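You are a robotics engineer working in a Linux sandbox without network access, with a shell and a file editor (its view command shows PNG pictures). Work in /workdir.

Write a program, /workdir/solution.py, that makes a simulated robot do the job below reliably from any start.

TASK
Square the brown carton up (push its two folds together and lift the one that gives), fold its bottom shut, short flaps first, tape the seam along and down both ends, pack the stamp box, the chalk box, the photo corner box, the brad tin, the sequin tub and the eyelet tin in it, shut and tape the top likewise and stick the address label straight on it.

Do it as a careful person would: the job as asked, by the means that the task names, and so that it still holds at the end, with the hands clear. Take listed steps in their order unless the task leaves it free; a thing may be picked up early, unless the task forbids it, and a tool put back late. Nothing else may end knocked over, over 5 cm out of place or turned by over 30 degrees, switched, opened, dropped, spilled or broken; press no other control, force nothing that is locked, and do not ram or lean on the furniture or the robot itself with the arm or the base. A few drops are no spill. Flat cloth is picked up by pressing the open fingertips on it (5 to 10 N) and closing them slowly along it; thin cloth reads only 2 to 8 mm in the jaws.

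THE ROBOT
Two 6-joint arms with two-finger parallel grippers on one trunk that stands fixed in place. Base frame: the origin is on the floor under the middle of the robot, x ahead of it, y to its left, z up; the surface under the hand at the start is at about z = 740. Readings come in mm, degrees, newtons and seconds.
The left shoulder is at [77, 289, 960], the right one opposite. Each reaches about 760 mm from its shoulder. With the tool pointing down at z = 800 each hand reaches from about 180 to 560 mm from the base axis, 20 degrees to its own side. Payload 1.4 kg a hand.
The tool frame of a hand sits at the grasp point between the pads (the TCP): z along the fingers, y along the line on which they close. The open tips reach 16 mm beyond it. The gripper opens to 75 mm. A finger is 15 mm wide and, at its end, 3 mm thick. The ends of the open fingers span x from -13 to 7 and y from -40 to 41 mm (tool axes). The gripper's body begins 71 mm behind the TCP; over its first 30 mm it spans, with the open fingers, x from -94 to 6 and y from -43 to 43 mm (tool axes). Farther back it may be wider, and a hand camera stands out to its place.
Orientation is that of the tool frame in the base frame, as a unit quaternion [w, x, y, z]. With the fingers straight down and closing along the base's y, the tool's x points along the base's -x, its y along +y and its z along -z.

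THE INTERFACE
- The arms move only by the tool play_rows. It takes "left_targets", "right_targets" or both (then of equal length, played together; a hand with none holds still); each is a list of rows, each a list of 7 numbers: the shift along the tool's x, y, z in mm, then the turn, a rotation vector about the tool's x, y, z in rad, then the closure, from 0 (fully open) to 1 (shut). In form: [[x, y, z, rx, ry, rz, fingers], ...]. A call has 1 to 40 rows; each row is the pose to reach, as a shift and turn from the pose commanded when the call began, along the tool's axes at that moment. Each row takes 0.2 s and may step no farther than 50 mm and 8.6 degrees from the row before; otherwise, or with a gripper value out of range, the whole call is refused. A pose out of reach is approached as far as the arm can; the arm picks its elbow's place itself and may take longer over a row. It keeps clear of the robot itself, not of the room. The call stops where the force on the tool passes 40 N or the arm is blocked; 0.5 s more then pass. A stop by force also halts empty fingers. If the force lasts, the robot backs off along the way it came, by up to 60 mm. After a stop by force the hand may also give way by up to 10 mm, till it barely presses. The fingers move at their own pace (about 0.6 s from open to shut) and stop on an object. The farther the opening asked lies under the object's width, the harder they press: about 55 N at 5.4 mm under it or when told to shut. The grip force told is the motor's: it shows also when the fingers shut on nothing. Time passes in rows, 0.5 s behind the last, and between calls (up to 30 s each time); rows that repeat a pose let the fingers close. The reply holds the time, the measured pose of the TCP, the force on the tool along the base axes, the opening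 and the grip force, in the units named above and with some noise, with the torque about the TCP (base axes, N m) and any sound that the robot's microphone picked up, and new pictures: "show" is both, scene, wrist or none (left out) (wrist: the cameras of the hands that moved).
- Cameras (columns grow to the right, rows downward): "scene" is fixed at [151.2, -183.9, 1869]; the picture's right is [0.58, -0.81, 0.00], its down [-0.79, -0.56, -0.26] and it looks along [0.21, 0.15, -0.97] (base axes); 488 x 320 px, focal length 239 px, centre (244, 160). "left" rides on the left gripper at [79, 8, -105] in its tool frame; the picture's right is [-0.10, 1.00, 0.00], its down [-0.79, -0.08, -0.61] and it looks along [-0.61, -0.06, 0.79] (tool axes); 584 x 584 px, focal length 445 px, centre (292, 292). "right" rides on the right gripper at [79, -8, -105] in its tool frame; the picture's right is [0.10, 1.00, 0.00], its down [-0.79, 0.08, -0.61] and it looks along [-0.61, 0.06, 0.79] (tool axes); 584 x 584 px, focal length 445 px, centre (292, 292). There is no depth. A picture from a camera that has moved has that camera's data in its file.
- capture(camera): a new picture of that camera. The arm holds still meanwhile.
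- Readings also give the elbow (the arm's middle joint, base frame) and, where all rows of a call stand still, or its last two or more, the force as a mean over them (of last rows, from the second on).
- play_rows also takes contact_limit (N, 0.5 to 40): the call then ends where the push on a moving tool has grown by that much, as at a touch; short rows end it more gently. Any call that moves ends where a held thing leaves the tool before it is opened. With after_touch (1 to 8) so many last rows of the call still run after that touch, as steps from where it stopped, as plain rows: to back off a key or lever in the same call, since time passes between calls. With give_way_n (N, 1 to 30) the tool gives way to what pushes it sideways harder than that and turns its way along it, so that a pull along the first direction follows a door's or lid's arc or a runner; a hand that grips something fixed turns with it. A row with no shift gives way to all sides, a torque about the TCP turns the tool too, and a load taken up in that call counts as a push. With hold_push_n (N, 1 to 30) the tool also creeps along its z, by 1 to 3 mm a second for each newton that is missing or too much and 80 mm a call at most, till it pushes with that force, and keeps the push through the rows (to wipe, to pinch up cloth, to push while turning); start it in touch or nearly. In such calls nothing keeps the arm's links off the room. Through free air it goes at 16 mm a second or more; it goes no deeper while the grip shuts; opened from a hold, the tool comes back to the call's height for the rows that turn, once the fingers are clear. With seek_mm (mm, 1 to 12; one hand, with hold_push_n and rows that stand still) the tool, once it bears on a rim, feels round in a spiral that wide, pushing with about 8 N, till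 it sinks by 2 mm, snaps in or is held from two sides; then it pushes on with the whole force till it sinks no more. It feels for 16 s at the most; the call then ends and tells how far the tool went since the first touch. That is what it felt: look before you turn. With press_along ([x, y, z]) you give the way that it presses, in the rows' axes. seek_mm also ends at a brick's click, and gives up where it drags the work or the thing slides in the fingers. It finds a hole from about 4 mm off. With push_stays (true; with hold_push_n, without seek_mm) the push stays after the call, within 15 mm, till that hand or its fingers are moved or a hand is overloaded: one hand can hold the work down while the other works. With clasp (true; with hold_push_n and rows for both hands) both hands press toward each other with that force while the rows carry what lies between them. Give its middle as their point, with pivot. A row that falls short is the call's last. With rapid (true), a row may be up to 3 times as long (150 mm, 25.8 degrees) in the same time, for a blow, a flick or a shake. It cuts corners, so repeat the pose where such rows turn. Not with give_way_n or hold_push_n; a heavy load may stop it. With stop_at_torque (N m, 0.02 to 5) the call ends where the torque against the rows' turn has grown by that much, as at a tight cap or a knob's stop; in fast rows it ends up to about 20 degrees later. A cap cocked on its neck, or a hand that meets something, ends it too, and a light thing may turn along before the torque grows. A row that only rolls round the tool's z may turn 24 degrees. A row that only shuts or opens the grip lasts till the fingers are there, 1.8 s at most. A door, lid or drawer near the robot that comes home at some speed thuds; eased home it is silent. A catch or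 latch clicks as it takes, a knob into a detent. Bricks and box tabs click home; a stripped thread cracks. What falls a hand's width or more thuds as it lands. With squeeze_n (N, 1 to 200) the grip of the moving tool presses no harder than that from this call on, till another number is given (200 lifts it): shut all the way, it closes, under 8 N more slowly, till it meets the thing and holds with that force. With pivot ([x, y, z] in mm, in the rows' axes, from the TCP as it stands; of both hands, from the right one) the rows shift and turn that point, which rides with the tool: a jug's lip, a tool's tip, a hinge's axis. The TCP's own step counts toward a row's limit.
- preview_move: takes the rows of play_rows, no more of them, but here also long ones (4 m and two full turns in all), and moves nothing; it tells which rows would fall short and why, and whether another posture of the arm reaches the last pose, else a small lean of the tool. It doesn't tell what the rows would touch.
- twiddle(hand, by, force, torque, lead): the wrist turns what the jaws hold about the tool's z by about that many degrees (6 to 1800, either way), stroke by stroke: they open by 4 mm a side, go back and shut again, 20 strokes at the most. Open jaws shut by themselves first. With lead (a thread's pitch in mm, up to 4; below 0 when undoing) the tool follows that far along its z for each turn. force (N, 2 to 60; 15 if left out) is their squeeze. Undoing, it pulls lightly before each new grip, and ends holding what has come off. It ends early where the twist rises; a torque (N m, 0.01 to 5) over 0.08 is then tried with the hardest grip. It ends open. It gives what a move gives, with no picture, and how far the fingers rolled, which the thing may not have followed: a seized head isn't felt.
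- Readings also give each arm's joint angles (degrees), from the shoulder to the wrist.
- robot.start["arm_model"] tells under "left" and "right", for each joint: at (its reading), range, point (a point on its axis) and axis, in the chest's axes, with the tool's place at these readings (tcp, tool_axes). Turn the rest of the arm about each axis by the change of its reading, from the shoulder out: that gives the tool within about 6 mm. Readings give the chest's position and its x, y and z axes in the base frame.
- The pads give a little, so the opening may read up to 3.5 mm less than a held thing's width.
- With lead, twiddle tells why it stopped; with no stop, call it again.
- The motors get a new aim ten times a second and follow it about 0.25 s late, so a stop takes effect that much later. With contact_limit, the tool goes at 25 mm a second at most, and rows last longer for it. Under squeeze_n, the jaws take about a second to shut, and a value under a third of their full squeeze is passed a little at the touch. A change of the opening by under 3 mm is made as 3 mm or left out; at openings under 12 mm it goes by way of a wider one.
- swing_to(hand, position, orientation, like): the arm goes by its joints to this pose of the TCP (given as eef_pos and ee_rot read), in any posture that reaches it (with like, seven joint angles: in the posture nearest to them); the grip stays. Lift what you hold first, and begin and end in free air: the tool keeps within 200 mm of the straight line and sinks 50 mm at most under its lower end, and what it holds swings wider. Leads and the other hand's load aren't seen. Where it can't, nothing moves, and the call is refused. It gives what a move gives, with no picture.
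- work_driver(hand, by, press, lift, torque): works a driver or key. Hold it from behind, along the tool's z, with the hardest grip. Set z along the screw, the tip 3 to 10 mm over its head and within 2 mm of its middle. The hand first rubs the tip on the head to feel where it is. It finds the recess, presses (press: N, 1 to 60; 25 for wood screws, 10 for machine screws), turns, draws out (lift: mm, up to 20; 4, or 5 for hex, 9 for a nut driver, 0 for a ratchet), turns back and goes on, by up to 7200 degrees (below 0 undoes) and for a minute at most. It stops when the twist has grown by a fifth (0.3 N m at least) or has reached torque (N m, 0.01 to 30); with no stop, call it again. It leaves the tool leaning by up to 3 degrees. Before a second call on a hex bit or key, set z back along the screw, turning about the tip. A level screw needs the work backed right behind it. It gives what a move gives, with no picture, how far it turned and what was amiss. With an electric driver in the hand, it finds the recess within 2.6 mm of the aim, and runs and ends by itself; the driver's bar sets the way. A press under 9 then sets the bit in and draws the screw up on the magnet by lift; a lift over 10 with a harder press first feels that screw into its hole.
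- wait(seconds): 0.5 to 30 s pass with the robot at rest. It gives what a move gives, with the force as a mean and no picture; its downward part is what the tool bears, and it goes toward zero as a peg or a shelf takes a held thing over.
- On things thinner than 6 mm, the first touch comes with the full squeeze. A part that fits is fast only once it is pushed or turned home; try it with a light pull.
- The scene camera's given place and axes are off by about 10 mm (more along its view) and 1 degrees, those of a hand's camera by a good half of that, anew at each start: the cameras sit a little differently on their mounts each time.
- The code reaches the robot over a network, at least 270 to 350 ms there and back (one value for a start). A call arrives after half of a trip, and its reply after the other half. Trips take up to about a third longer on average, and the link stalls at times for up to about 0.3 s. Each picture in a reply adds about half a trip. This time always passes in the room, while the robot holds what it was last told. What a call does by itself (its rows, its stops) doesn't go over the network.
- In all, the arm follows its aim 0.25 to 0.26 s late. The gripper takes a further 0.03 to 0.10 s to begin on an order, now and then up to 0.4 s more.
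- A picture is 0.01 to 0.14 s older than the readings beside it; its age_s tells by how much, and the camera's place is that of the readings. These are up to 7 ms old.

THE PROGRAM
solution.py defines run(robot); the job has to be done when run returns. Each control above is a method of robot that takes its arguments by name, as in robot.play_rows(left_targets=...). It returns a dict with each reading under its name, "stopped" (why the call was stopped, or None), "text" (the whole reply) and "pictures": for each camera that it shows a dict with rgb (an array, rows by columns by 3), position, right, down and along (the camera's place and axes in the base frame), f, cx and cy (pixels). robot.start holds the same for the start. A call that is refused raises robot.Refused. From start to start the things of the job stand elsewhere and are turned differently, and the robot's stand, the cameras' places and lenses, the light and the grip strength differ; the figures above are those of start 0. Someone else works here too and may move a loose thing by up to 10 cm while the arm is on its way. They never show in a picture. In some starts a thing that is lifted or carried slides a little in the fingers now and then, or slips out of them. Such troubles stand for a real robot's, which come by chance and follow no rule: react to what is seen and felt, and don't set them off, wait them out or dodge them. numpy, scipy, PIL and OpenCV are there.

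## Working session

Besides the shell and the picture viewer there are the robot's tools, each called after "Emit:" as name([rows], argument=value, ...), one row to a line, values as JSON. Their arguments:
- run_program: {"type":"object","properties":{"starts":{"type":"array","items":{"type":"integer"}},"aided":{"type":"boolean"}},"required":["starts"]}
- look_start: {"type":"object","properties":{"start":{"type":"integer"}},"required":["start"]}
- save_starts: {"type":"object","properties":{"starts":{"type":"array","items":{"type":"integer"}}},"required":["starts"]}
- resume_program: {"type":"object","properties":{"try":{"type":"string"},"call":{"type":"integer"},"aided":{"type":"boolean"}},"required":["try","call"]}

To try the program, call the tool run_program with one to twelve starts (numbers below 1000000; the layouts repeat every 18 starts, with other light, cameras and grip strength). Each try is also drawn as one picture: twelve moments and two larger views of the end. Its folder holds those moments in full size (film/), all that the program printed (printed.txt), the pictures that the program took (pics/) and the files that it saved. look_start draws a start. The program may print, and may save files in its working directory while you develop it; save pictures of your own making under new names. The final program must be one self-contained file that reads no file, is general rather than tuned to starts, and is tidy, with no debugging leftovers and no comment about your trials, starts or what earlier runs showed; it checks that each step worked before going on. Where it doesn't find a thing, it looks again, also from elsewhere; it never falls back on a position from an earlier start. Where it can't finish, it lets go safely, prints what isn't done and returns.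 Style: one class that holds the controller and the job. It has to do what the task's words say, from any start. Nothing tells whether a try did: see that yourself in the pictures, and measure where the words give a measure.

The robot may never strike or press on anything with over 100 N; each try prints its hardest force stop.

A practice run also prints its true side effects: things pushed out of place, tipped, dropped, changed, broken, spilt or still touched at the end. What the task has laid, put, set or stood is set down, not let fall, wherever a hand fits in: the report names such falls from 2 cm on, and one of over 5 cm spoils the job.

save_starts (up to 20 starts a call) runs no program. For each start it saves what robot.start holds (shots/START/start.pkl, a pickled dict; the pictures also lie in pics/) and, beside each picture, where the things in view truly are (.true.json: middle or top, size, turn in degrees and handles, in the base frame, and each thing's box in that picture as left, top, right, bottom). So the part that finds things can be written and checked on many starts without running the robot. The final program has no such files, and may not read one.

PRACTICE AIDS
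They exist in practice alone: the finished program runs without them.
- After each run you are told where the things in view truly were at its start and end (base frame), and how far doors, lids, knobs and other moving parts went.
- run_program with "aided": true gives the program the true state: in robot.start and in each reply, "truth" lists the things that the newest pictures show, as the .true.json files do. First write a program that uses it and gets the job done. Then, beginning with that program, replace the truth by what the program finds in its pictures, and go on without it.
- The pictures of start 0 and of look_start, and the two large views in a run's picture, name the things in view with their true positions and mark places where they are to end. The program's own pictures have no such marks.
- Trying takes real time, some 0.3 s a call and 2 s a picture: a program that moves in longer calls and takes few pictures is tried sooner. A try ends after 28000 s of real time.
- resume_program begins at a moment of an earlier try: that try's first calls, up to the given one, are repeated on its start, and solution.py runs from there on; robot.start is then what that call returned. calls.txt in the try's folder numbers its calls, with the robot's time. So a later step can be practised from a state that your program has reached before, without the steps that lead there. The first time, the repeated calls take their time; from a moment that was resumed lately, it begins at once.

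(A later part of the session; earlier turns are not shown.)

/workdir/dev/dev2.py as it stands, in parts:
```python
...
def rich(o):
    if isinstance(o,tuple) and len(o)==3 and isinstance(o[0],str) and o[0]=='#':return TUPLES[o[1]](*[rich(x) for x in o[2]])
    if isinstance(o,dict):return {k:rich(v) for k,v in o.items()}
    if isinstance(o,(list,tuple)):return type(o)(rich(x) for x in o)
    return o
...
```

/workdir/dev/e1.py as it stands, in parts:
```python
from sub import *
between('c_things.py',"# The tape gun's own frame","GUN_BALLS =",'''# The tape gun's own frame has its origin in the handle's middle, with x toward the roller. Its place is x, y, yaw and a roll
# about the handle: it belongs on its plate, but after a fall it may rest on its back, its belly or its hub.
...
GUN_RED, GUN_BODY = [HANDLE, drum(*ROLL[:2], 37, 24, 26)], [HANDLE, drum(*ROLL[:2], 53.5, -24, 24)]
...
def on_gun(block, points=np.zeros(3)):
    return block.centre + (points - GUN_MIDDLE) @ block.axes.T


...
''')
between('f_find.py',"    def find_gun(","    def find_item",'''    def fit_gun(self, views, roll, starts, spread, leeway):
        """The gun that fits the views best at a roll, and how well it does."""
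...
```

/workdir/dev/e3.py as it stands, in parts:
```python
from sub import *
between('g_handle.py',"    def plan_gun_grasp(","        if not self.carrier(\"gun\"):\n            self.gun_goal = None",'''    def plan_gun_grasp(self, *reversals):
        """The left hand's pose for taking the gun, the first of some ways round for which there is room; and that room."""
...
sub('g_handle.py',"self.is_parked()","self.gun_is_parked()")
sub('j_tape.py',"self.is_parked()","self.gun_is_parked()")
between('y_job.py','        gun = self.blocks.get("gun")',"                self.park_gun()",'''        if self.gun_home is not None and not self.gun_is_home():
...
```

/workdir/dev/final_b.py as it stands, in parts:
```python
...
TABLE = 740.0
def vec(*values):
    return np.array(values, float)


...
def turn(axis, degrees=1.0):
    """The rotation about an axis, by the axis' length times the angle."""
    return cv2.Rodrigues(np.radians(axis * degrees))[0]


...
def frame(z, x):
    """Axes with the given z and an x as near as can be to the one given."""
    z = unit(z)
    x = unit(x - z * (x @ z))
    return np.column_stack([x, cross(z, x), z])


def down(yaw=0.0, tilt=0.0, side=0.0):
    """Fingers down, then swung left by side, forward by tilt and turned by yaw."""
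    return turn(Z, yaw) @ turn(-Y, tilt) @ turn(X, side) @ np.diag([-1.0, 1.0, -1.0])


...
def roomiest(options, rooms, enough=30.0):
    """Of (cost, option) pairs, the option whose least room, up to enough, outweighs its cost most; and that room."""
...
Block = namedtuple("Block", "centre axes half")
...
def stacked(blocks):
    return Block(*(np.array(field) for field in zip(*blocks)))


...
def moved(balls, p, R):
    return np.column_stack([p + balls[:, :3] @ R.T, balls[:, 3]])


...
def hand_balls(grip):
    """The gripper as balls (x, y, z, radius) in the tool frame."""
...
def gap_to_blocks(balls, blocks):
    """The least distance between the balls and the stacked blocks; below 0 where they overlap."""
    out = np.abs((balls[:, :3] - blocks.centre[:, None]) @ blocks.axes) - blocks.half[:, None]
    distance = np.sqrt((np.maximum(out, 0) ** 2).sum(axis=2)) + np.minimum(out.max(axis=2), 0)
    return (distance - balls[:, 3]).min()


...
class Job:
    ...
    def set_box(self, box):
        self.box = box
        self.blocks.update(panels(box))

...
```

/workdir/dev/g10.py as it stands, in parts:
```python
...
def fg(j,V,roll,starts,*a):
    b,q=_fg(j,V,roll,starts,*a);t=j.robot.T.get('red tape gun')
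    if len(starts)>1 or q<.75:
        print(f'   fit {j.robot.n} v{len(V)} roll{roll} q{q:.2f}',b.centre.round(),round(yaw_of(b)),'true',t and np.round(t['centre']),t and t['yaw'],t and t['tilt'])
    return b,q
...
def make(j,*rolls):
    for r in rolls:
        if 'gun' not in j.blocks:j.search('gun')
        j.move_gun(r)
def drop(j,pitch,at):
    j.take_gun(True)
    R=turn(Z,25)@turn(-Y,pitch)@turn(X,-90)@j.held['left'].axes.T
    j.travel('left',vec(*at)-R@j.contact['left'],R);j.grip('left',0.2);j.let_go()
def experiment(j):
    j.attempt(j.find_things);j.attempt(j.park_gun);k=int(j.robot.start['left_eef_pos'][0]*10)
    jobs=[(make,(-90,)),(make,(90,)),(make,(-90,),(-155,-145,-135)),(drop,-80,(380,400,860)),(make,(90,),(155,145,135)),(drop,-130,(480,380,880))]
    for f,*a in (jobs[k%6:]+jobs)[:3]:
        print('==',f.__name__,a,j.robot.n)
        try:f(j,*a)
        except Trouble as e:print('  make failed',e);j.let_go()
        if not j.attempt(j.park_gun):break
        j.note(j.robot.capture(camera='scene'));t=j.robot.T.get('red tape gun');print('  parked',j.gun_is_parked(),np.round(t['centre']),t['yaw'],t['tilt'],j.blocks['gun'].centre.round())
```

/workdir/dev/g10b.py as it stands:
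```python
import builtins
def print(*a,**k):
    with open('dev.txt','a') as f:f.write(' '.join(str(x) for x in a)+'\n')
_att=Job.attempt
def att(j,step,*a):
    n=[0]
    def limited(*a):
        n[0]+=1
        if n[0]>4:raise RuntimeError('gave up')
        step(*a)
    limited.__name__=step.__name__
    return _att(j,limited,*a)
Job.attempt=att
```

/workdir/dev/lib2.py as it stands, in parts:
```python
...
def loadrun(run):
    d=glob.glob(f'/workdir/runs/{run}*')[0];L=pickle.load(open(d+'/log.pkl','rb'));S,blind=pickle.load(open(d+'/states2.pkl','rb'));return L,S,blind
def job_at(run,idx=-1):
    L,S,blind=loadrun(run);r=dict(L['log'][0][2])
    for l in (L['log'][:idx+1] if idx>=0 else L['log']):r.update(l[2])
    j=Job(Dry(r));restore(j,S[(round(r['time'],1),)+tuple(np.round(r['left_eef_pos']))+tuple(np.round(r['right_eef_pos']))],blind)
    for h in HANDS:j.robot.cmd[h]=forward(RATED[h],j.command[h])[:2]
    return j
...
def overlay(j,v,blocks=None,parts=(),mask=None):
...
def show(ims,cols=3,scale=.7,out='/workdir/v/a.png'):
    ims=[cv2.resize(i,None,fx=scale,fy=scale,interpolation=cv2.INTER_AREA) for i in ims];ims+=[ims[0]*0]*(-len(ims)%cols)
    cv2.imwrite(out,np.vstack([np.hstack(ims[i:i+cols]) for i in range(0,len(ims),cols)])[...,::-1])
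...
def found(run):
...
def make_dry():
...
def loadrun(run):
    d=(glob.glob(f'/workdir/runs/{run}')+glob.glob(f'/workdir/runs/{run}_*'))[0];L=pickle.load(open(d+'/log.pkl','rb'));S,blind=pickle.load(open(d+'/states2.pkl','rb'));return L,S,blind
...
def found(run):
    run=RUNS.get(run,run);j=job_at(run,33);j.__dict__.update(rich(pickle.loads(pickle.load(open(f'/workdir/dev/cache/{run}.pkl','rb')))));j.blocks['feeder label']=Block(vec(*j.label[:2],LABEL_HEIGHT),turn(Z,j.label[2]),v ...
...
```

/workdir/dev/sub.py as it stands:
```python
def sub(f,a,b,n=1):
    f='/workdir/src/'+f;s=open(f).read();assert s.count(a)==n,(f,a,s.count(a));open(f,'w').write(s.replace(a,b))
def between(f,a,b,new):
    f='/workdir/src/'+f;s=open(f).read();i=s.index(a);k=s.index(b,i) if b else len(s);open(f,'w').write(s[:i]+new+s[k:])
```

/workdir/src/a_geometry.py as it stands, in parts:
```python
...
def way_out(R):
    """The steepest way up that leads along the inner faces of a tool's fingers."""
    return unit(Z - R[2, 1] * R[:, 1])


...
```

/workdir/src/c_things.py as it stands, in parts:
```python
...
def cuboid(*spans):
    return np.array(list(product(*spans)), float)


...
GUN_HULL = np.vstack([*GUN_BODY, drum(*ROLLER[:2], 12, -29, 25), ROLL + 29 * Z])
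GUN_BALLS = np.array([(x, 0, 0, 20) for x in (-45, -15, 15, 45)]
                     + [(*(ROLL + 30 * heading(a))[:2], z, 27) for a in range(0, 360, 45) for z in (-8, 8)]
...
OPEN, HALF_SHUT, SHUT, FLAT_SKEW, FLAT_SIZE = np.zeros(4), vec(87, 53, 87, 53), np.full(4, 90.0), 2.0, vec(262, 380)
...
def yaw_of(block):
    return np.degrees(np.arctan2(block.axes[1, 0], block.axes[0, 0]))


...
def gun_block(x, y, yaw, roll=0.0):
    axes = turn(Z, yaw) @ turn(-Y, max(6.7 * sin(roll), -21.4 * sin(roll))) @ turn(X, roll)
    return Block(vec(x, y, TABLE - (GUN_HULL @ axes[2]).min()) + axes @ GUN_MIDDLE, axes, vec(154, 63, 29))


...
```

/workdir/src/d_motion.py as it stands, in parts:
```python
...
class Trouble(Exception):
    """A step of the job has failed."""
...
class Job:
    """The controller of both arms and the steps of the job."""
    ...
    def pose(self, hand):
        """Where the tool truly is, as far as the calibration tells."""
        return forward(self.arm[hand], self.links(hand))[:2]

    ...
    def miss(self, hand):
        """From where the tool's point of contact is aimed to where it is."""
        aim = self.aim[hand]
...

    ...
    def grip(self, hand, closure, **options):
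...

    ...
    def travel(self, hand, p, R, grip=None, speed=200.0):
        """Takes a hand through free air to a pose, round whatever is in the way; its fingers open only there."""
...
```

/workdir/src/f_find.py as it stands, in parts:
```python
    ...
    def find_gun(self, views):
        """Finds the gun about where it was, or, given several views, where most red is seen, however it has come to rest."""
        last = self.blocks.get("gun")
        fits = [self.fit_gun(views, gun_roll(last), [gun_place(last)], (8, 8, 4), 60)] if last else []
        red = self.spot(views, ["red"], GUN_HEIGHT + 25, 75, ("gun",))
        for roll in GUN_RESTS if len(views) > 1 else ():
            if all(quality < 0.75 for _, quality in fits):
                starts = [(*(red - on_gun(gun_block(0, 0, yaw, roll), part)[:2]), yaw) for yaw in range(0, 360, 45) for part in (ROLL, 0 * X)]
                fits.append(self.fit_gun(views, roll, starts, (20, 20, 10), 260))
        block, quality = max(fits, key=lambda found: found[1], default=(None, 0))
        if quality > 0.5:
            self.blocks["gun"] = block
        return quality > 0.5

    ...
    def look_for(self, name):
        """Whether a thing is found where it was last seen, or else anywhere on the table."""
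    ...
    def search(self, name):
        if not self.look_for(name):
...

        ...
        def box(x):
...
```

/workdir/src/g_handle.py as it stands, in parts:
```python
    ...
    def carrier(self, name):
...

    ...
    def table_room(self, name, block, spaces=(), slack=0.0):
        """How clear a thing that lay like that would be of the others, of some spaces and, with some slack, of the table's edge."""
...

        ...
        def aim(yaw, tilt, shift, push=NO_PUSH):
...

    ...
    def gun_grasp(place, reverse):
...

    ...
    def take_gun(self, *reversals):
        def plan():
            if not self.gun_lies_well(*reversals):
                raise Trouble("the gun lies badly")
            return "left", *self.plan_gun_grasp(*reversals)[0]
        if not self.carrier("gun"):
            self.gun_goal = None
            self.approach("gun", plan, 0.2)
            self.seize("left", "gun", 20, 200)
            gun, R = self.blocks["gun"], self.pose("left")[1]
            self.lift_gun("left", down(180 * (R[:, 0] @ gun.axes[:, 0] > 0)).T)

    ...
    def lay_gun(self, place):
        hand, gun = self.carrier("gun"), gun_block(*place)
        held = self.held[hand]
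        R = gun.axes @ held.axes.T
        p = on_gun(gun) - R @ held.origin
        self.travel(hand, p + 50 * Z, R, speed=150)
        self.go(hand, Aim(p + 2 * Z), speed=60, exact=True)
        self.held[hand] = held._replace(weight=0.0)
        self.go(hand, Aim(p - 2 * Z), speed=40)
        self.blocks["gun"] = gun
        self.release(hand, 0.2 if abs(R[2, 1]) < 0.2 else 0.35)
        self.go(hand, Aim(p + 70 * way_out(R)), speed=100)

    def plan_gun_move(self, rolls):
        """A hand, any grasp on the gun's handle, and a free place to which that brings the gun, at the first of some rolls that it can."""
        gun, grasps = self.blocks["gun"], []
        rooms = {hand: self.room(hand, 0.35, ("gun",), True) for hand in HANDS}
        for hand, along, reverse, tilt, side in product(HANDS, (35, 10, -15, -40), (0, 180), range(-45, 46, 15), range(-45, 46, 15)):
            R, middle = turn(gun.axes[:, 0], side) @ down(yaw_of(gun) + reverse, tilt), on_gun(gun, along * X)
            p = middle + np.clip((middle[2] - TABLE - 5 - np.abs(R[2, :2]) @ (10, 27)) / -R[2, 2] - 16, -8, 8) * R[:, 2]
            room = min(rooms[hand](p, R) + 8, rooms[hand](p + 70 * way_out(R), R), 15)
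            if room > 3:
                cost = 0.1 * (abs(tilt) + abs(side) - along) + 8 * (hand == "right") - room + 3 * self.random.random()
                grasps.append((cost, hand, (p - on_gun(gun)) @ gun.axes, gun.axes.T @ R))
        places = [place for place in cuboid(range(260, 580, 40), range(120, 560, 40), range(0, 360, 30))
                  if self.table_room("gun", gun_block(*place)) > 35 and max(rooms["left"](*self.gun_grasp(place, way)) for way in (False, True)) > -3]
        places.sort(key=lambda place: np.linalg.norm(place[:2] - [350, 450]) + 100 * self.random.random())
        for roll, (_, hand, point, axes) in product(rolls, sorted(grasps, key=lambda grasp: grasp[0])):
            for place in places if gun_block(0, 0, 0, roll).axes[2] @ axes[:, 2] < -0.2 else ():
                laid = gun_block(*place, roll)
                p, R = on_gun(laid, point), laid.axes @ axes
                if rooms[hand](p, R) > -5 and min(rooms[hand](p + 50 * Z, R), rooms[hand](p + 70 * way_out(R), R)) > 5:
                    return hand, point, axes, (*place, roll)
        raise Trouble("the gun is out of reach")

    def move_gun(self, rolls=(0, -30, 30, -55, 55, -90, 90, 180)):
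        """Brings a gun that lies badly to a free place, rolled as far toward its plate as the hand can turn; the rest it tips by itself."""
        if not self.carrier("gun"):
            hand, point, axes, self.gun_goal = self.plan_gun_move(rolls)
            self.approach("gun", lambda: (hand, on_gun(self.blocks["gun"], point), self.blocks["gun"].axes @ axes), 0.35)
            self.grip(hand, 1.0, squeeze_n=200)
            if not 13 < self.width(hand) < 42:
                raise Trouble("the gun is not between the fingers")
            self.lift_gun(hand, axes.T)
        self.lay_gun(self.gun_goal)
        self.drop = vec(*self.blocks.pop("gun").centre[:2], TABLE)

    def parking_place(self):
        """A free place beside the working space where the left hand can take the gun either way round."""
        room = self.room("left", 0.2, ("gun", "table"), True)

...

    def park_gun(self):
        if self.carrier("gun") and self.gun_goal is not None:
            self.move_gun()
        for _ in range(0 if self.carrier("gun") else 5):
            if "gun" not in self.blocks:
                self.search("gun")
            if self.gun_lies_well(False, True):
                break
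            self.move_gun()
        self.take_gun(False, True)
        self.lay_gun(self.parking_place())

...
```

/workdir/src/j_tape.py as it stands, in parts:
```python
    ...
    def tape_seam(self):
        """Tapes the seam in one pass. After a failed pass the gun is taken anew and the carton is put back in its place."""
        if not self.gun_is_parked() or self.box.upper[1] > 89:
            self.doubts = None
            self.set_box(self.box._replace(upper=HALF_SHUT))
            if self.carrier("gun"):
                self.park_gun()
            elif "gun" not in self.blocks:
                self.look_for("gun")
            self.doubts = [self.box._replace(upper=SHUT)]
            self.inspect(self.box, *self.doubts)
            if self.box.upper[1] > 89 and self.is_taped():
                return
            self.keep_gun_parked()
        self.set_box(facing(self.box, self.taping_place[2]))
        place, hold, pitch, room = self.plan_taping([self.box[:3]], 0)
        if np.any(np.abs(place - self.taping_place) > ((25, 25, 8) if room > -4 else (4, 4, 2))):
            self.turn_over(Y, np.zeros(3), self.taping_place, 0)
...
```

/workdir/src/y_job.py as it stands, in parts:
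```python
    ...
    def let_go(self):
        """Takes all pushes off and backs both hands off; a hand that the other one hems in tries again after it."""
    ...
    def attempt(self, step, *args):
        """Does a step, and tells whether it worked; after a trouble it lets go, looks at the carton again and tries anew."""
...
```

```bash
cd /workdir; for s in 5 12 7; do echo "#### $s"; cut -c1-150 runs/144_start$s/dev.txt | grep -v "^find_things\|^park_gun\|^limited" | head -50; done
```

```text
#### 5
   fit 35 v16 roll0 q0.97 [420. 232. 769.] 1 true [421. 232. 769.] 1.0 0
  laid (22.0, 22.0)
== make [(-90,)] 49
  move 0 left [10.  0. -2.] [-0.2 -0.  -1. ] [380. 440.  60. -90.] cpu 1
  laid (22.0, 22.0)
   fit 67 v2 roll0 q0.70 [442. 548. 769.] 60 true [439. 543. 789.] 71.0 90
   fit 67 v2 roll-90 q0.83 [439. 543. 788.] 71 true [439. 543. 789.] 71.0 90
  move -90 left [11. -1.  1.] [ 0.6 -0.3 -0.8] [380. 440. 330.   0.] cpu 1
In park_gun, the fingers do not get round the gun.
  [84] box [ 369.  -58. -101.    3.] [0. 0. 0. 0.] q0.99 err[-1.4 -1.1  0. ] -0.0 W2/178 B0/-0/0/0 T-/-0/-/-
  move -90 left [ 9.  2. -1.] [ 0.4 -0.2 -0.9] [340. 480.   0.   0.] cpu 1
In park_gun, the fingers do not get round the gun.
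  [104] box [ 368.  -57. -101.    3.] [0. 0. 0. 0.] q0.99 err[-2.3 -0.6  0. ] -0.1 W2/178 B0/-/0/0 T-/-0/-/0
  move -90 left [11.  5. -1.] [ 0.4  0.4 -0.8] [340. 400.   0.   0.] cpu 1
  laid (37.4, 33.8)
   fit 123 v2 roll0 q0.94 [419. 422. 769.] 14 true [419. 421. 769.] 14.0 0
  laid (22.0, 22.0)
  parked True [378. 581. 769.] 99.0 0 [376. 579. 769.]
== make [(90,)] 136
  move 0 left [35.  6.  6.] [ 0.7  0.1 -0.7] [340. 480.   0.  90.] cpu 1
  make failed the gun is not between the fingers
  laid (22.0, 22.0)
  parked True [387. 590. 769.] 96.0 0 [376. 579. 769.]
== make [(-90,), (-155, -145, -135)] 165
  move 0 left [10.  0. -2.] [-0.2 -0.  -1. ] [380. 400.  30. -90.] cpu 1
  laid (22.0, 22.0)
   fit 183 v2 roll0 q0.69 [332. 320. 769.] -142 true [450. 452. 789.] 45.0 90
   fit 183 v2 roll-90 q0.85 [451. 451. 788.] 46 true [450. 452. 789.] 45.0 90
  move -90 left [32.  7.  2.] [-0.2  0.2 -1. ] [ 380.  440.   60. -155.] cpu 1
  make failed the fingers do not get round the gun
  move -90 left [ 9.  2. -1.] [ 0.3 -0.4 -0.9] [340. 400.   0.   0.] cpu 1
In park_gun, the fingers do not get round the gun.
  [213] box [ 369.  -56. -101.    3.] [0. 0. 0. 0.] q0.99 err[-1.4  0.2  0. ] -0.0 W2/178 B0/-/0/0 T-/-0/-/0
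  move -90 left [10.  1. -0.] [ 0.5 -0.2 -0.8] [380. 440. 330.   0.] cpu 1
  TEXT 222 stopped in row 18 (left hand): the held thing left the tool; the commanded pose is now the measured one
In park_gun, a move was stopped (stopped in row 18 (left hand): the held thing left the tool; the commanded pose is now the measured one).
  [232] box [ 370.  -57. -101.    3.] [0. 0. 0. 0.] q0.99 err[-0.7 -0.5  0. ] -0.3 W2/178 B0/-/0/0 T-/-0/-/0
   fit 236 v2 roll0 q0.95 [492. 373. 769.] -50 true [490. 374. 769.] -50.0 0
  laid (22.0, 22.0)
  parked True [376. 578. 769.] 100.0 0 [376. 579. 769.]
#### 12
   fit 35 v16 roll0 q0.95 [513. 398. 769.] -8 true [513. 397. 769.] -7.0 0
  laid (21.8, 21.8)
== make [(-90,), (-155, -145, -135)] 49
  make failed the gun is out of reach
  laid (21.8, 21.8)
  parked True [425. 575. 769.] 99.0 0 [426. 579. 769.]
== drop [-80, (380, 400, 860)] 69
  make failed the left hand cannot reach [ 322.  361. 1062.]
  laid (21.8, 21.8)
  parked True [427. 580. 769.] 99.0 0 [426. 579. 769.]
== make [(90,), (155, 145, 135)] 88
  move 0 left [35.  6.  6.] [ 0.7  0.1 -0.7] [460. 480. 300.  90.] cpu 1
  TEXT 96 stopped in row 31 (left hand): the held thing left the tool; the commanded pose is now the measured one
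  make failed a move was stopped (stopped in row 31 (left hand): the held thing left the tool; the commanded pose is now the measured one)
   fit 106 v2 roll0 q0.96 [580. 386. 769.] -35 true [578. 387. 770.] -35.0 2
  laid (21.8, 21.8)
  parked True [424. 579. 769.] 100.0 0 [426. 579. 769.]
#### 7
   fit 35 v16 roll0 q0.96 [484. 412. 769.] 1 true [486. 412. 769.] 2.0 0
  laid (21.8, 21.8)
== make [(90,), (155, 145, 135)] 49
  move 0 left [35.  6.  6.] [ 0.7  0.1 -0.7] [380. 400.   0.  90.] cpu 1
  make failed the gun is not between the fingers
  laid (21.8, 21.8)
  parked True [428. 600. 769.] 99.0 0 [426. 594. 769.]
== drop [-130, (480, 380, 880)] 77
  make failed the left hand cannot reach [ 585.  417. 1062.]
  laid (21.8, 21.8)
  parked True [427. 588. 769.] 100.0 0 [426. 594. 769.]
== make [(-90,)] 98
  make failed the gun is out of reach
  laid (21.8, 21.8)
  parked True [431. 599. 769.] 99.0 0 [426. 594. 769.]
```

```bash
cd /workdir/dev; cat > c26.py <<'E'
exec(open('lib2.py').read())
X_=loadrun('144_start5');loadrun=lambda r:X_;L=X_[0]['log']
for a,b in ((69,76),(89,96),(108,116),(185,192),(198,205)):
    for n in range(a,b):
        if L[n][0]!='play_rows':continue
        try:j=job_at('',n)
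        except KeyError:continue
        R=j.aim['left'].R;print(n,j.aim['left'].p.round(),'miss(tool)',(j.miss('left')@R).round(1),'F',np.round(L[n][2]['left_wrist_force']),L[n][2]['left_width'])
    print()
V=[v for v in X_[0]['views'] if v[0] in range(64,73) or v[0] in range(87,92) or v[0] in range(184,188)]
ims=[]
for n,v,st,t in V:
    j=job_at('',n+1 if n>68 else 68);v=rich(v);g=j.blocks.get('gun') or gun_block(0,0,0);ims.append(overlay(j,v,{},[on_gun(g,p) for p in GUN_BODY]));print(n,end=' ')
show(ims,3,.6)
E
OMP_NUM_THREADS=1 python c26.py 2>&1 | tail -48
```

```text
70 [391. 488. 811.] miss(tool) [-0. -0. -0.] F [-5. -4.  2.] 49.0
71 [401. 477. 794.] miss(tool) [-0. -0. -0.] F [-1.  2.  4.] 49.0
72 [418. 471. 781.] miss(tool) [-0.  0.  0.] F [-3.  1.  7.] 49.0
73 [414. 466. 776.] miss(tool) [-7.3 -3.5 -3.1] F [-7. -3.  8.] 49.0
74 [418. 471. 781.] miss(tool) [-0.  0. -0.] F [-8. -2.  9.] 49.0
75 [418. 471. 781.] miss(tool) [2.8 2.5 0.3] F [-3. -3.  3.] 69.1

90 [407. 477. 813.] miss(tool) [-0. -0.  0.] F [-3. -2.  3.] 49.0
91 [411. 468. 793.] miss(tool) [-0. -0. -0.] F [-2.  1.  3.] 49.0
92 [429. 470. 779.] miss(tool) [-0.  0. -0.] F [-9. -4.  5.] 49.0
93 [424. 463. 772.] miss(tool) [-12.   -6.4  -3.2] F [-1.  3.  9.] 49.0
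94 [434. 471. 778.] miss(tool) [0. 0. 0.] F [-2.  3.  9.] 49.0
95 [434. 471. 778.] miss(tool) [3.5 2.  2.6] F [-4. -2.  3.] 69.1

108 [421. 475. 838.] miss(tool) [-0.  0. -0.] F [-8. -3.  2.] 49.0
110 [428. 470. 814.] miss(tool) [-0.  0. -0.] F [-0.  2.  4.] 49.0
111 [431. 467. 793.] miss(tool) [-0. -0. -0.] F [0. 2. 4.] 49.0
112 [437. 464. 770.] miss(tool) [ 1.   0.4 -0.4] F [0. 1. 4.] 49.0
113 [437. 464. 770.] miss(tool) [4.1 2.1 1.4] F [-2.  2.  6.] 37.4
114 [437. 464. 840.] miss(tool) [ 0.9 -0.7 -0.2] F [ -1.   0. -10.] 33.8
115 [347. 406. 815.] miss(tool) [0. 0. 0.] F [ 1.  1. -0.] 33.8

186 [412. 400. 820.] miss(tool) [-0.  0. -0.] F [ 0. -1.  3.] 49.0
187 [411. 405. 802.] miss(tool) [-0.  0.  0.] F [ 1. -1.  4.] 49.0
188 [408. 407. 790.] miss(tool) [ 0. -0.  0.] F [ 4. -3. 12.] 49.3
189 [405. 409. 776.] miss(tool) [ -0.8  -0.6 -13.4] F [-1. -4. 17.] 49.3
190 [408. 408. 789.] miss(tool) [-0.  0. -0.] F [-2. -4. 17.] 49.3
191 [408. 408. 789.] miss(tool) [-10.2  -2.8   1.3] F [-3. -1.  5.] 69.1

199 [379. 412. 810.] miss(tool) [-0. -0. -0.] F [-2. -1.  2.] 49.3
200 [387. 406. 798.] miss(tool) [-0. -0. -0.] F [1. 1. 4.] 49.3
201 [396. 401. 780.] miss(tool) [ 0.  0. -0.] F [-3.  2.  9.] 49.3
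202 [391. 395. 772.] miss(tool) [-9.1 -1.3 -6.4] F [-4.  3. 12.] 49.3
203 [397. 402. 779.] miss(tool) [0. 0. 0.] F [-4.  4. 12.] 49.3
204 [397. 402. 779.] miss(tool) [1.9 1.3 3.6] F [2. 2. 4.] 69.5

65 67 69 87 89 185 
```

View /workdir/v/a.png

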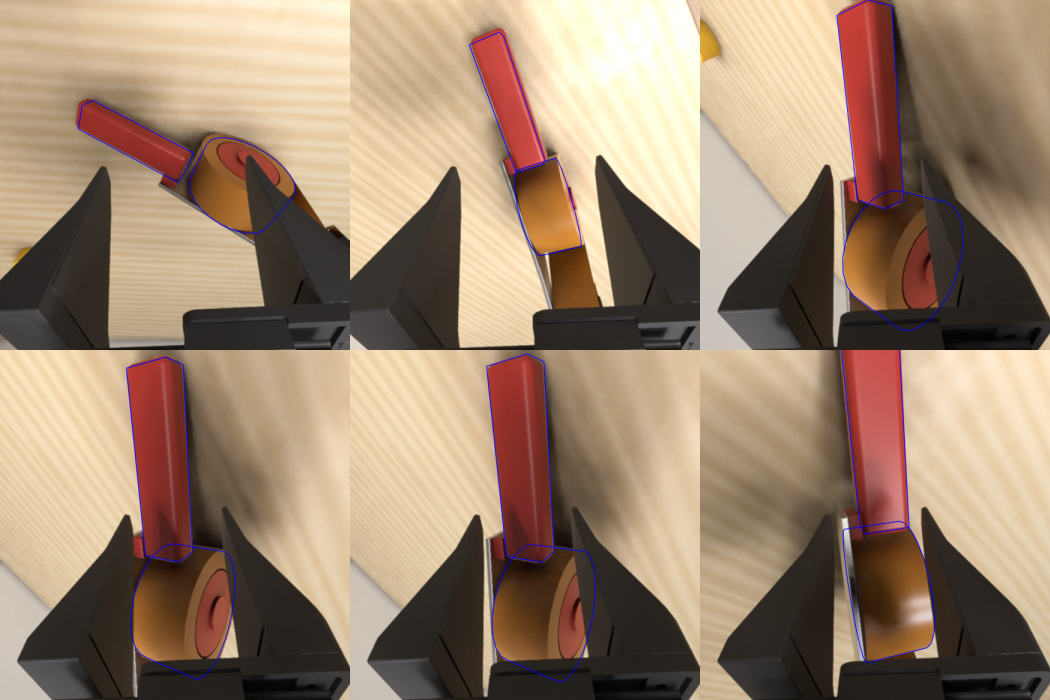

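```bash
cd /workdir/dev; cat > e4.py <<'E'
from sub import *
between('g_handle.py',"    def plan_gun_move(","        if not self.carrier(\"gun\"):\n            hand, point",'''    def any_gun_grasps(self, hand):
        """Grasps on the gun's handle for which a hand has room, each as a cost and the tool's pose in the gun's frame."""
        gun, room = self.blocks["gun"], self.room(hand, 0.3, ("gun",), True)
        for along, reverse, tilt, side in product(range(-40, 36, 15), (0, 180), range(-45, 46, 15), range(-30, 31, 15)):
            R, middle = turn(gun.axes[:, 0], side) @ down(yaw_of(gun) + reverse, tilt), on_gun(gun, along * X)
            p = middle + np.clip((middle[2] - TABLE - 5 - np.abs(R[2, :2]) @ (10, 29)) / -R[2, 2] - 16, -8, 8) * R[:, 2]
            point, axes = (p - on_gun(gun)) @ gun.axes, gun.axes.T @ R
            past_head = gap_to_blocks(moved(hand_balls(0.3), point, axes), stacked([GUN_HEAD]))
            least = min(past_head, room(p, R) + 8, room(p + 70 * way_out(R), R), 12)
            if least > 3:
                yield 0.1 * (abs(tilt) - along) + 0.02 * side ** 2 - least + 2 * self.random.random(), point, axes

    def plan_gun_move(self, rolls):
        """A hand, its grasp, and a free place to which that brings the gun, at the least of some rolls that the hand can turn to."""
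        rooms = {hand: self.room(hand, 0.3, ("gun",), True) for hand in HANDS}
        places = [place for place in cuboid(range(260, 640, 40), range(120, 620, 40), range(0, 360, 20))
                  if self.table_room("gun", gun_block(*place)) > 30 and max(rooms["left"](*self.gun_grasp(place, way)) for way in (False, True)) > -3]
        places.sort(key=lambda place: np.linalg.norm(place[:2] - [400, 450]) + 100 * self.random.random())
        ways = [(cost + 8 * (hand == "right") + 0.002 * roll ** 2, hand, point, axes, roll)
                for hand in HANDS for cost, point, axes in self.any_gun_grasps(hand) for roll in rolls if gun_block(0, 0, 0, roll).axes[2] @ axes[:, 2] < -0.15]
        for _, hand, point, axes, roll in sorted(ways, key=lambda way: way[0]):
            for place in places:
                laid = gun_block(*place, roll)
                p, R = on_gun(laid, point), laid.axes @ axes
                if rooms[hand](p, R) > -5 and min(rooms[hand](p + 50 * Z, R), rooms[hand](p + 70 * way_out(R), R)) > 5:
                    return hand, point, axes, (*place, roll)
        raise Trouble("the gun is out of reach")

    def move_gun(self, rolls=(0, -40, 40, -90, 90, -100, 100, -108, 108, 180)):
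        """Brings a gun that lies badly to a free place, rolled as far toward its plate as the hand can turn; the rest it tips by itself."""
''')
sub('g_handle.py','self.blocks["gun"].axes @ axes), 0.35)','self.blocks["gun"].axes @ axes), 0.3)')
sub('g_handle.py','0.2 if abs(R[2, 1]) < 0.2 else 0.35','0.2 if self.gun_goal is None else 0.3')
sub('c_things.py','GUN_BALLS =','GUN_HEAD = Block(vec(152, 18, 0), np.eye(3), vec(95, 63, 29))\nGUN_BALLS =')
sub('f_find.py','quality < 0.75 for','quality < 0.88 for')
E
python e4.py; grep -n "^Block =\|^def moved\|^def stacked" -A1 ../src/*.py | cut -c1-150
sed -i "s/(-155,-145,-135)/(-140,)/; s/(155,145,135)/(140,)/; s/(make,(-90,))/(make,(-90,-80,-72))/; s/(make,(90,))/(make,(90,80,72))/; s/(make,(-90,),/(make,(-90,-80,-72),/; s/(make,(90,),/(make,(90,80,72),/; s/(380,400,860)/(350,330,800)/; s/(480,380,880)/(400,330,810)/; s/+jobs)\[:3\]/+jobs)[:4]/" g10.py; ./mk2.sh g10.py g10b.py
cat > t4.py <<'E'
exec(open('lib2.py').read())
J=[(r,found(int(r))) for r in sys.argv[1:]];make_dry();Job.search=lambda j,n:None
D=Job.move_gun.__defaults__[0]
for r,j in J:
    for roll,place in ((-90,(330,450,90)),(90,(450,380,0)),(-90,(730,397,177)),(180,(330,450,90)),(180,(450,380,0)),(180,(500,400,200))):
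        j.blocks['gun']=gun_block(*place,roll);t=time.time()
        try:x=j.plan_gun_move(D);print(r,roll,place,x[0],x[1].round(),(j.blocks['gun'].axes@x[2])[:,2].round(2),vec(*x[3]),round(time.time()-t))
        except Trouble as e:print(r,roll,place,e,round(time.time()-t))
    # hemmed in beside the standing carton
    if r=='9':
        j.set_box(j.box._replace(x=407,y=-30,yaw=33,skew=90,tip=j.box.tip,upper=HALF_SHUT))
E
OMP_NUM_THREADS=1 timeout 500 python t4.py 5 12 7 1 2>&1 | tail -30
```

```text
../src/a_geometry.py:212:Block = namedtuple("Block", "centre axes half")
../src/a_geometry.py-213-ROBOT_BLOCKS = [Block(vec(0, 0, 860), np.eye(3), vec(155, 420, 32)), Block(vec(0, 0, 1300), np.eye(3), vec(45, 45, 500))]
--
../src/a_geometry.py:224:def stacked(blocks):
../src/a_geometry.py-225-    return Block(*(np.array(field) for field in zip(*blocks)))
--
../src/a_geometry.py:231:def moved(balls, p, R):
../src/a_geometry.py-232-    return np.column_stack([p + balls[:, :3] @ R.T, balls[:, 3]])
5 -90 (330, 450, 90) left [34.  8.  0.] [ 0.   0.3 -1. ] [380. 440. 280. -40.] 1
5 90 (450, 380, 0) left [2. 7. 0.] [ 0.5  0.  -0.9] [380. 440.   0.  40.] 1
5 -90 (730, 397, 177) the gun is out of reach 1
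5 180 (330, 450, 90) left [ 7. -0.  6.] [ 0.   0.3 -1. ] [ 380.  440.    0. -108.] 5
5 180 (450, 380, 0) left [ 7. -0.  6.] [ 0.3  0.  -1. ] [ 420.  480.   20. -108.] 2
5 180 (500, 400, 200) left [35.  0.  1.] [-0.1  0.2 -1. ] [ 420.  480.  260. -100.] 3
12 -90 (330, 450, 90) left [34.  8.  0.] [ 0.   0.3 -1. ] [420. 520. 300. -40.] 1
12 90 (450, 380, 0) left [16.  5.  0.] [ 0.7  0.  -0.7] [380. 440.   0.  40.] 1
12 -90 (730, 397, 177) the gun is out of reach 1
12 180 (330, 450, 90) left [ 7. -0.  6.] [ 0.   0.3 -1. ] [ 380.  400.    0. -108.] 2
12 180 (450, 380, 0) left [ 7. -0.  6.] [ 0.3  0.  -1. ] [ 380.  440.    0. -108.] 1
12 180 (500, 400, 200) left [35.  0.  1.] [-0.1  0.2 -1. ] [ 460.  520.  300. -100.] 1
7 -90 (330, 450, 90) left [36.  8.  0.] [ 0.   0.5 -0.9] [420. 560. 280. -40.] 1
7 90 (450, 380, 0) left [16.  5.  0.] [ 0.7  0.  -0.7] [380. 480.   0.  40.] 1
7 -90 (730, 397, 177) the gun is out of reach 1
7 180 (330, 450, 90) left [ 7. -0.  6.] [ 0.   0.3 -1. ] [ 380.  440.    0. -108.] 2
7 180 (450, 380, 0) left [ 7. -0.  6.] [ 0.3  0.  -1. ] [ 420.  440.   20. -108.] 1
7 180 (500, 400, 200) left [35.  0.  1.] [-0.1  0.2 -1. ] [ 420.  560.  280. -100.] 1
1 -90 (330, 450, 90) left [34.  8.  0.] [ 0.   0.3 -1. ] [380. 480. 260. -40.] 1
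1 90 (450, 380, 0) left [2. 7. 0.] [ 0.5  0.  -0.9] [420. 440.  80.  40.] 1
1 -90 (730, 397, 177) the gun is out of reach 1
1 180 (330, 450, 90) left [19. -0. -2.] [ 0.2  0.5 -0.8] [ 420.  520.   40. -100.] 4
1 180 (450, 380, 0) left [ 7. -0.  6.] [ 0.3  0.  -1. ] [ 380.  520.   20. -108.] 1
1 180 (500, 400, 200) left [35.  0.  1.] [-0.1  0.2 -1. ] [ 380.  520.  240. -100.] 2
```

Emit:
run_program(starts=[5,4], aided=true)

```text
start 5: the program ran to its end; ended at 477 s after 197 calls; force stops 0; side effects: none; picture: runs/145_start5/film.png
truly, at the start (base frame, mm): stamp box middle [375.0, -326.0, 755.0], turned 76.0 degrees; brown carton inside top [342.0, 30.0, 825.0], turned -101.0 degrees; chalk box middle [336.0, -433.0, 751.0], turned -77.0 degrees; photo corner box middle [589.0, 1.0, 758.0], turned -76.0 degrees; brad tin middle [458.0, -380.0, 752.0], turned -150.0 degrees; sequin tub middle [598.0, -255.0, 760.0], turned 132.0 degrees; eyelet tin middle [671.0, 257.0, 755.0], turned 134.0 degrees; address label middle [618.0, -450.0, 815.0], turned -94.0 degrees; red tape gun middle [421.0, 232.0, 769.0], turned 1.0 degrees; brown carton left bottom flap middle [306.0, 68.0, 750.0], turned to 0.0 degrees (shut 90.0, open 0.0); brown carton right wall middle [349.0, -165.0, 746.0], turned to 2.0 degrees (shut 90.0, open 0.0); brown carton left wall middle [391.0, 51.0, 750.0], turned to 2.0 degrees (shut 90.0, open 0.0); brown carton front bottom flap middle [296.0, 39.0, 743.0], turned to 0.0 degrees (shut 90.0, open 0.0); brown carton back bottom flap middle [265.0, -118.0, 753.0], turned to 0.0 degrees (shut 90.0, open 0.0); brown carton right top flap middle [435.0, -182.0, 746.0], turned to -0.0 degrees (shut 90.0, open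 0.0); brown carton back wall middle [355.0, -135.0, 753.0], turned to 178.0 degrees (shut 90.0, open 0.0)
truly, at the end (base frame, mm): brown carton middle [386.0, 22.0, 743.0], turned -101.0 degrees; stamp box middle [375.0, -326.0, 755.0], turned 76.0 degrees; brown carton inside top [342.0, 30.0, 825.0], turned -101.0 degrees; chalk box middle [336.0, -433.0, 751.0], turned -77.0 degrees; photo corner box middle [589.0, 1.0, 758.0], turned -76.0 degrees; brad tin middle [458.0, -380.0, 752.0], turned -150.0 degrees; sequin tub middle [598.0, -255.0, 760.0], turned 132.0 degrees; eyelet tin middle [671.0, 257.0, 755.0], turned 134.0 degrees; address label middle [618.0, -450.0, 815.0], turned -94.0 degrees; red tape gun middle [379.0, 580.0, 769.0], turned 100.0 degrees; brown carton right bottom flap middle [263.0, -148.0, 746.0], turned to -0.0 degrees (shut 90.0, open 0.0); brown carton right wall middle [349.0, -165.0, 746.0], turned to 2.0 degrees (shut 90.0, open 0.0); brown carton back bottom flap middle [265.0, -118.0, 753.0], turned to 0.0 degrees (shut 90.0, open 0.0); brown carton back wall middle [355.0, -135.0, 753.0], turned to 178.0 degrees (shut 90.0, open 0.0); brown carton back top flap middle [444.0, -153.0, 753.0], turned to 0.0 degrees (shut 90.0, open 0.0); label feeder middle [644.0, -452.0, 777.0], turned -94.0 degrees
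truly, parts that move: brown carton left bottom flap turns from 90 (shut) to 0 (open) degrees: 0 at the start, 0 to 0 on the way, 0 at the end; brown carton right wall turns from 90 (shut) to 0 (open) degrees: 2 at the start, 2 to 2 on the way, 2 at the end; brown carton left wall turns from 90 (shut) to 0 (open) degrees: 2 at the start, 2 to 2 on the way, 2 at the end; brown carton front bottom flap turns from 90 (shut) to 0 (open) degrees: 0 at the start, 0 to 0 on the way, 0 at the end; brown carton back bottom flap turns from 90 (shut) to 0 (open) degrees: 0 at the start, 0 to 0 on the way, 0 at the end; brown carton right top flap turns from 90 (shut) to 0 (open) degrees: -0 at the start, -0 to -0 on the way, -0 at the end; brown carton back wall turns from 90 (shut) to 0 (open) degrees: 178 at the start, 178 to 178 on the way, 178 at the end; brown carton back top flap turns from 90 (shut) to 0 (open) degrees: 0 at the start, 0 to 0 on the way, 0 at the end

start 4: the program ran to its end; ended at 345 s after 153 calls; force stops 0; side effects: none; picture: runs/145_start4/film.png
truly, at the start (base frame, mm): brown carton middle [431.0, 120.0, 743.0], turned -91.0 degrees; stamp box middle [368.0, -372.0, 755.0], turned -114.0 degrees; brown carton inside top [386.0, 121.0, 825.0], turned -91.0 degrees; chalk box middle [536.0, -197.0, 751.0], turned -91.0 degrees; photo corner box middle [649.0, 14.0, 758.0], turned -108.0 degrees; brad tin middle [497.0, -379.0, 752.0], turned -57.0 degrees; sequin tub middle [464.0, -174.0, 759.0], turned 63.0 degrees; eyelet tin middle [569.0, 547.0, 755.0], turned 162.0 degrees; address label middle [600.0, -330.0, 815.0], turned -92.0 degrees; brown carton back bottom flap middle [335.0, -37.0, 753.0],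 turned to 0.0 degrees (shut 90.0, open 0.0); brown carton back wall middle [427.0, -40.0, 753.0], turned to 178.0 degrees (shut 90.0, open 0.0); brown carton left bottom flap middle [344.0, 153.0, 750.0], turned to 0.0 degrees (shut 90.0, open 0.0); brown carton front bottom flap middle [339.0, 123.0, 743.0], turned to 0.0 degrees (shut 90.0, open 0.0); brown carton left wall middle [431.0, 150.0, 750.0], turned to 2.0 degrees (shut 90.0, open 0.0); brown carton back top flap middle [518.0, -42.0, 753.0], turned to 0.0 degrees (shut 90.0, open 0.0); brown carton left top flap middle [519.0, 148.0, 750.0], turned to 0.0 degrees (shut 90.0, open 0.0)
truly, at the end (base frame, mm): brown carton middle [431.0, 120.0, 743.0], turned -91.0 degrees; stamp box middle [368.0, -372.0, 755.0], turned -114.0 degrees; brown carton inside top [386.0, 121.0, 825.0], turned -91.0 degrees; chalk box middle [536.0, -197.0, 751.0], turned -91.0 degrees; photo corner box middle [649.0, 14.0, 758.0], turned -108.0 degrees; brad tin middle [497.0, -379.0, 752.0], turned -57.0 degrees; sequin tub middle [464.0, -174.0, 759.0], turned 63.0 degrees; eyelet tin middle [569.0, 547.0, 755.0], turned 162.0 degrees; address label middle [600.0, -330.0, 815.0], turned -92.0 degrees; red tape gun middle [411.0, 566.0, 769.0], turned 90.0 degrees; brown carton left wall middle [431.0, 150.0, 750.0], turned to 2.0 degrees (shut 90.0, open 0.0); brown carton right bottom flap middle [339.0, -67.0, 746.0], turned to -0.0 degrees (shut 90.0, open 0.0); brown carton left bottom flap middle [344.0, 153.0, 750.0], turned to 0.0 degrees (shut 90.0, open 0.0); brown carton left top flap middle [519.0, 148.0, 750.0], turned to 0.0 degrees (shut 90.0, open 0.0); brown carton back bottom flap middle [335.0, -37.0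, 753.0], turned to 0.0 degrees (shut 90.0, open 0.0); brown carton right wall middle [426.0, -70.0, 746.0], turned to 2.0 degrees (shut 90.0, open 0.0)
truly, parts that move: brown carton back bottom flap turns from 90 (shut) to 0 (open) degrees: 0 at the start, 0 to 0 on the way, 0 at the end; brown carton back wall turns from 90 (shut) to 0 (open) degrees: 178 at the start, 178 to 178 on the way, 178 at the end; brown carton left bottom flap turns from 90 (shut) to 0 (open) degrees: 0 at the start, 0 to 0 on the way, 0 at the end; brown carton front bottom flap turns from 90 (shut) to 0 (open) degrees: 0 at the start, 0 to 0 on the way, 0 at the end; brown carton left wall turns from 90 (shut) to 0 (open) degrees: 2 at the start, 2 to 2 on the way, 2 at the end; brown carton back top flap turns from 90 (shut) to 0 (open) degrees: 0 at the start, 0 to 0 on the way, 0 at the end; brown carton left top flap turns from 90 (shut) to 0 (open) degrees: 0 at the start, 0 to 0 on the way, 0 at the end; brown carton right wall turns from 90 (shut) to 0 (open) degrees: 2 at the start, 2 to 2 on the way, 2 at the end
```

```bash
cd /workdir; for s in 5 4; do echo "#### $s"; cut -c1-130 runs/145_start$s/dev.txt | grep -v "^find_things\|^park_gun\|^limited\|\] box" | head -70; done
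```

```text
#### 5
   fit 35 v16 roll0 q0.97 [420. 232. 769.] 1 true [421. 232. 769.] 1.0 0
  laid (22.0, 22.0)
== make [(-90, -80, -72)] 50
  move 0 left [ 7.  0. -6.] [-0.   0.2 -1. ] [380. 440.  20. -72.] cpu 2
  laid (22.0, 22.0)
   fit 68 v2 roll0 q0.97 [462. 428. 769.] 12 true [462. 429. 769.] 12.0 0
  laid (22.0, 22.0)
  parked True [384. 586. 769.] 100.0 0 [376. 579. 769.]
== make [(90, 80, 72)] 81
  move 0 left [35. -0. -1.] [ 0.2  0.  -1. ] [420. 480. 260.  72.] cpu 2
  laid (22.3, 22.0)
   fit 102 v2 roll0 q0.95 [443. 376. 769.] -94 true [442. 377. 769.] -94.0 0
  laid (22.0, 22.0)
  parked True [379. 579. 769.] 100.0 0 [376. 579. 769.]
== make [(-90, -80, -72), (-140,)] 115
  move 0 left [35.  0. -1.] [-0.2 -0.  -1. ] [460. 480. 120. -72.] cpu 2
  TEXT 126 left hand out of reach, approached as far as the arm can: row 1 (row 1: the arm can't take that pose from this posture;
  make failed a move was stopped (a pose was out of reach)
  move -72 left [34.  8. -2.] [-0.1  0.2 -1. ] [380. 440. 280. -40.] cpu 2
   fit 135 v1 roll-72 q0.74 [435. 629. 793.] 129 true [458. 610. 769.] 119.0 0
In park_gun, the left hand cannot reach [476. 587. 851.].
  move -72 left [34.  7. -4.] [ 0.1  0.3 -0.9] [420. 480. 280. -40.] cpu 2
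  laid (22.7, 22.0)
   fit 165 v2 roll0 q0.98 [458. 393. 769.] -76 true [458. 394. 769.] -76.0 0
  laid (22.0, 22.0)
  parked True [378. 582. 769.] 100.0 0 [376. 579. 769.]
== drop [-80, (350, 330, 800)] 178
  make failed the left hand cannot reach [ 292.  293. 1001.]
  laid (22.0, 22.0)
  parked True [379. 580. 769.] 100.0 0 [376. 579. 769.]
#### 4
   fit 35 v16 roll0 q0.97 [467. 404. 769.] 8 true [469. 403. 769.] 8.0 0
  laid (21.8, 21.8)
== drop [-80, (350, 330, 800)] 50
  make failed the left hand cannot reach [ 292.  292. 1001.]
  laid (21.8, 21.8)
  parked True [412. 570. 769.] 90.0 0 [412. 568. 769.]
== make [(90, 80, 72), (140,)] 69
  move 0 left [35. -0. -1.] [ 0.3 -0.  -1. ] [420. 560. 280.  72.] cpu 1
  make failed the fingers do not get round the gun
  laid (21.8, 21.8)
  parked True [413. 566. 769.] 91.0 0 [412. 568. 769.]
== drop [-130, (400, 330, 810)] 97
  make failed the left hand cannot reach [504. 368. 992.]
  laid (21.8, 21.8)
  parked True [412. 568. 769.] 90.0 0 [412. 568. 769.]
== make [(-90, -80, -72)] 116
  move 0 left [ 7.  0. -6.] [ 0.   0.3 -1. ] [420. 520.  60. -72.] cpu 1
  laid (21.8, 21.8)
   fit 134 v2 roll0 q0.87 [326. 524. 769.] -43 true [321. 507. 769.] -15.0 0
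   fit 134 v2 roll-90 q0.72 [320. 497. 788.] 9 true [321. 507. 769.] -15.0 0
   fit 134 v2 roll90 q0.69 [318. 497. 786.] 13 true [321. 507. 769.] -15.0 0
   fit 134 v2 roll180 q0.84 [351. 468. 769.] 90 true [321. 507. 769.] -15.0 0
   fit 136 v1 roll0 q0.32 [339. 475. 769.] -39 true [321. 507. 769.] -15.0 0
   fit 140 v2 roll0 q0.48 [331. 531. 769.] -53 true [321. 507. 769.] -15.0 0
   fit 140 v2 roll0 q0.93 [322. 508. 769.] -15 true [321. 507. 769.] -15.0 0
  laid (21.8, 21.8)
  parked True [411. 566. 769.] 90.0 0 [412. 568. 769.]
```

```bash
cd /workdir/dev; cat > c26.py <<'E'
exec(open('lib2.py').read())
X_=loadrun('145_start4');loadrun=lambda r:X_;L=X_[0]['log']
for n in range(70,79):
    if L[n][0]!='play_rows':continue
    try:j=job_at('',n)
    except KeyError:continue
    R=j.aim['left'].R;print(n,j.aim['left'].p.round(),j.pose('left')[0].round(),'miss(tool)',(j.miss('left')@R).round(1),'F',np.round(L[n][2]['left_wrist_force']),L[n][2]['left_width'],R[:,0].round(1))
ims=[]
for n,v,st,t in X_[0]['views']:
    if n in range(70,74) or n in range(130,135):v=rich(v);ims.append(overlay(j,v,{}));print(n,end=' ')
show(ims,3,.5)
E
OMP_NUM_THREADS=1 python c26.py 2>&1 | tail -12
```

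```text
70 [408. 510. 834.] [408. 510. 834.] miss(tool) [ 0. -0.  0.] F [ 6.  5. -2.] 52.9 [-0.  1. -0.]
72 [418. 510. 810.] [418. 510. 810.] miss(tool) [-0.  0. -0.] F [-1. -1.  4.] 52.9 [ 0.  1. -0.]
73 [423. 511. 793.] [423. 511. 793.] miss(tool) [ 0. -0.  0.] F [-2.  1.  3.] 52.9 [ 0.  1. -0.]
74 [436. 514. 772.] [436. 514. 772.] miss(tool) [ 0. -0. -0.] F [-8. -2.  2.] 52.9 [0. 1. 0.]
75 [430. 511. 768.] [425. 509. 763.] miss(tool) [-2.4 -6.   3.7] F [1. 3. 2.] 52.9 [0. 1. 0.]
76 [425. 509. 763.] [425. 509. 763.] miss(tool) [ 0. -0.  0.] F [1. 3. 2.] 52.9 [ 0.  1. -0.]
77 [425. 509. 763.] [431. 509. 765.] miss(tool) [ 0.9  6.2 -1. ] F [-1. -1.  3.] 72.8 [ 0.  1. -0.]
78 [375. 509. 763.] [383. 508. 766.] miss(tool) [-1.   8.8 -1.2] F [ 8.  2. -4.] 72.8 [ 0.  1. -0.]
71 132 134 
```

```bash
cd /workdir/dev; cat > e5.py <<'E'
from sub import *
sub('g_handle.py','''        self.lay_gun(self.gun_goal)
        self.drop = vec(*self.blocks.pop("gun").centre[:2], TABLE)
''','''        try:
            self.lay_gun(self.gun_goal)
        finally:
            self.drop = gun_block(*self.gun_goal).centre
            self.blocks.pop("gun", None)
''')
sub('g_handle.py','(0, -40, 40, -90, 90, -100, 100, -108, 108, 180)','(0, -40, 40, -90, 90, 180)')
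sub('g_handle.py','@ axes[:, 2] < -0.15]','@ axes[:, 2] < 0.01]')
sub('g_handle.py','''            if "gun" not in self.blocks:
                self.search("gun")
            if self.gun_lies_well''','''            if not self.locate_gun():
                raise Trouble("the gun is not found")
            if self.gun_lies_well''')
sub('g_handle.py','''    def park_gun(self):
''','''    def locate_gun(self):
        """Whether the gun's place is known. A lost one is looked for, and then once more from over where it seems to be."""
        return "gun" in self.blocks or self.look_for("gun") and self.look_for("gun")

    def park_gun(self):
''')
sub('j_tape.py','''            elif "gun" not in self.blocks:
                self.look_for("gun")
''','''            self.locate_gun()
''')
E
python e5.py
python - <<'E'
s=open('g10.py').read()
i=s.index('def drop');k=s.index("    for f,*a")
s=s[:i]+'''def drop(j,pitch,roll,z):
    j.take_gun(True);room=j.room('left',1.0)
    def pose(o):
        R=turn(Z,o[2])@turn(-Y,pitch)@turn(X,roll)@j.held['left'].axes.T;return vec(o[0],o[1],z)-R@j.contact['left'],R
    o,r=roomiest([(0.03*np.hypot(o[0]-430,o[1]-430),o) for o in cuboid(range(300,600,30),range(300,560,30),range(-60,121,15))],lambda o:[room(*pose(o))],15)
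    j.travel('left',*pose(o));j.grip('left',0.2);j.let_go()
def experiment(j):
    j.attempt(j.find_things);j.attempt(j.park_gun);k=int(j.robot.start['left_eef_pos'][0]*10)
    jobs=[(make,(-90,),(-140,)),(drop,-80,-90,830),(make,(90,),(140,)),(drop,-130,-90,880),(drop,-50,-70,850),(drop,-100,-100,820)]
'''+s[k:]
s=s.replace("if 'gun' not in j.blocks:j.search('gun')","j.locate_gun()").replace("len(starts)>1 or q<.75","q<.88 or len(starts)>1")
open('g10.py','w').write(s)
E
./mk2.sh g10.py g10b.py
```

```text
(no output)
```

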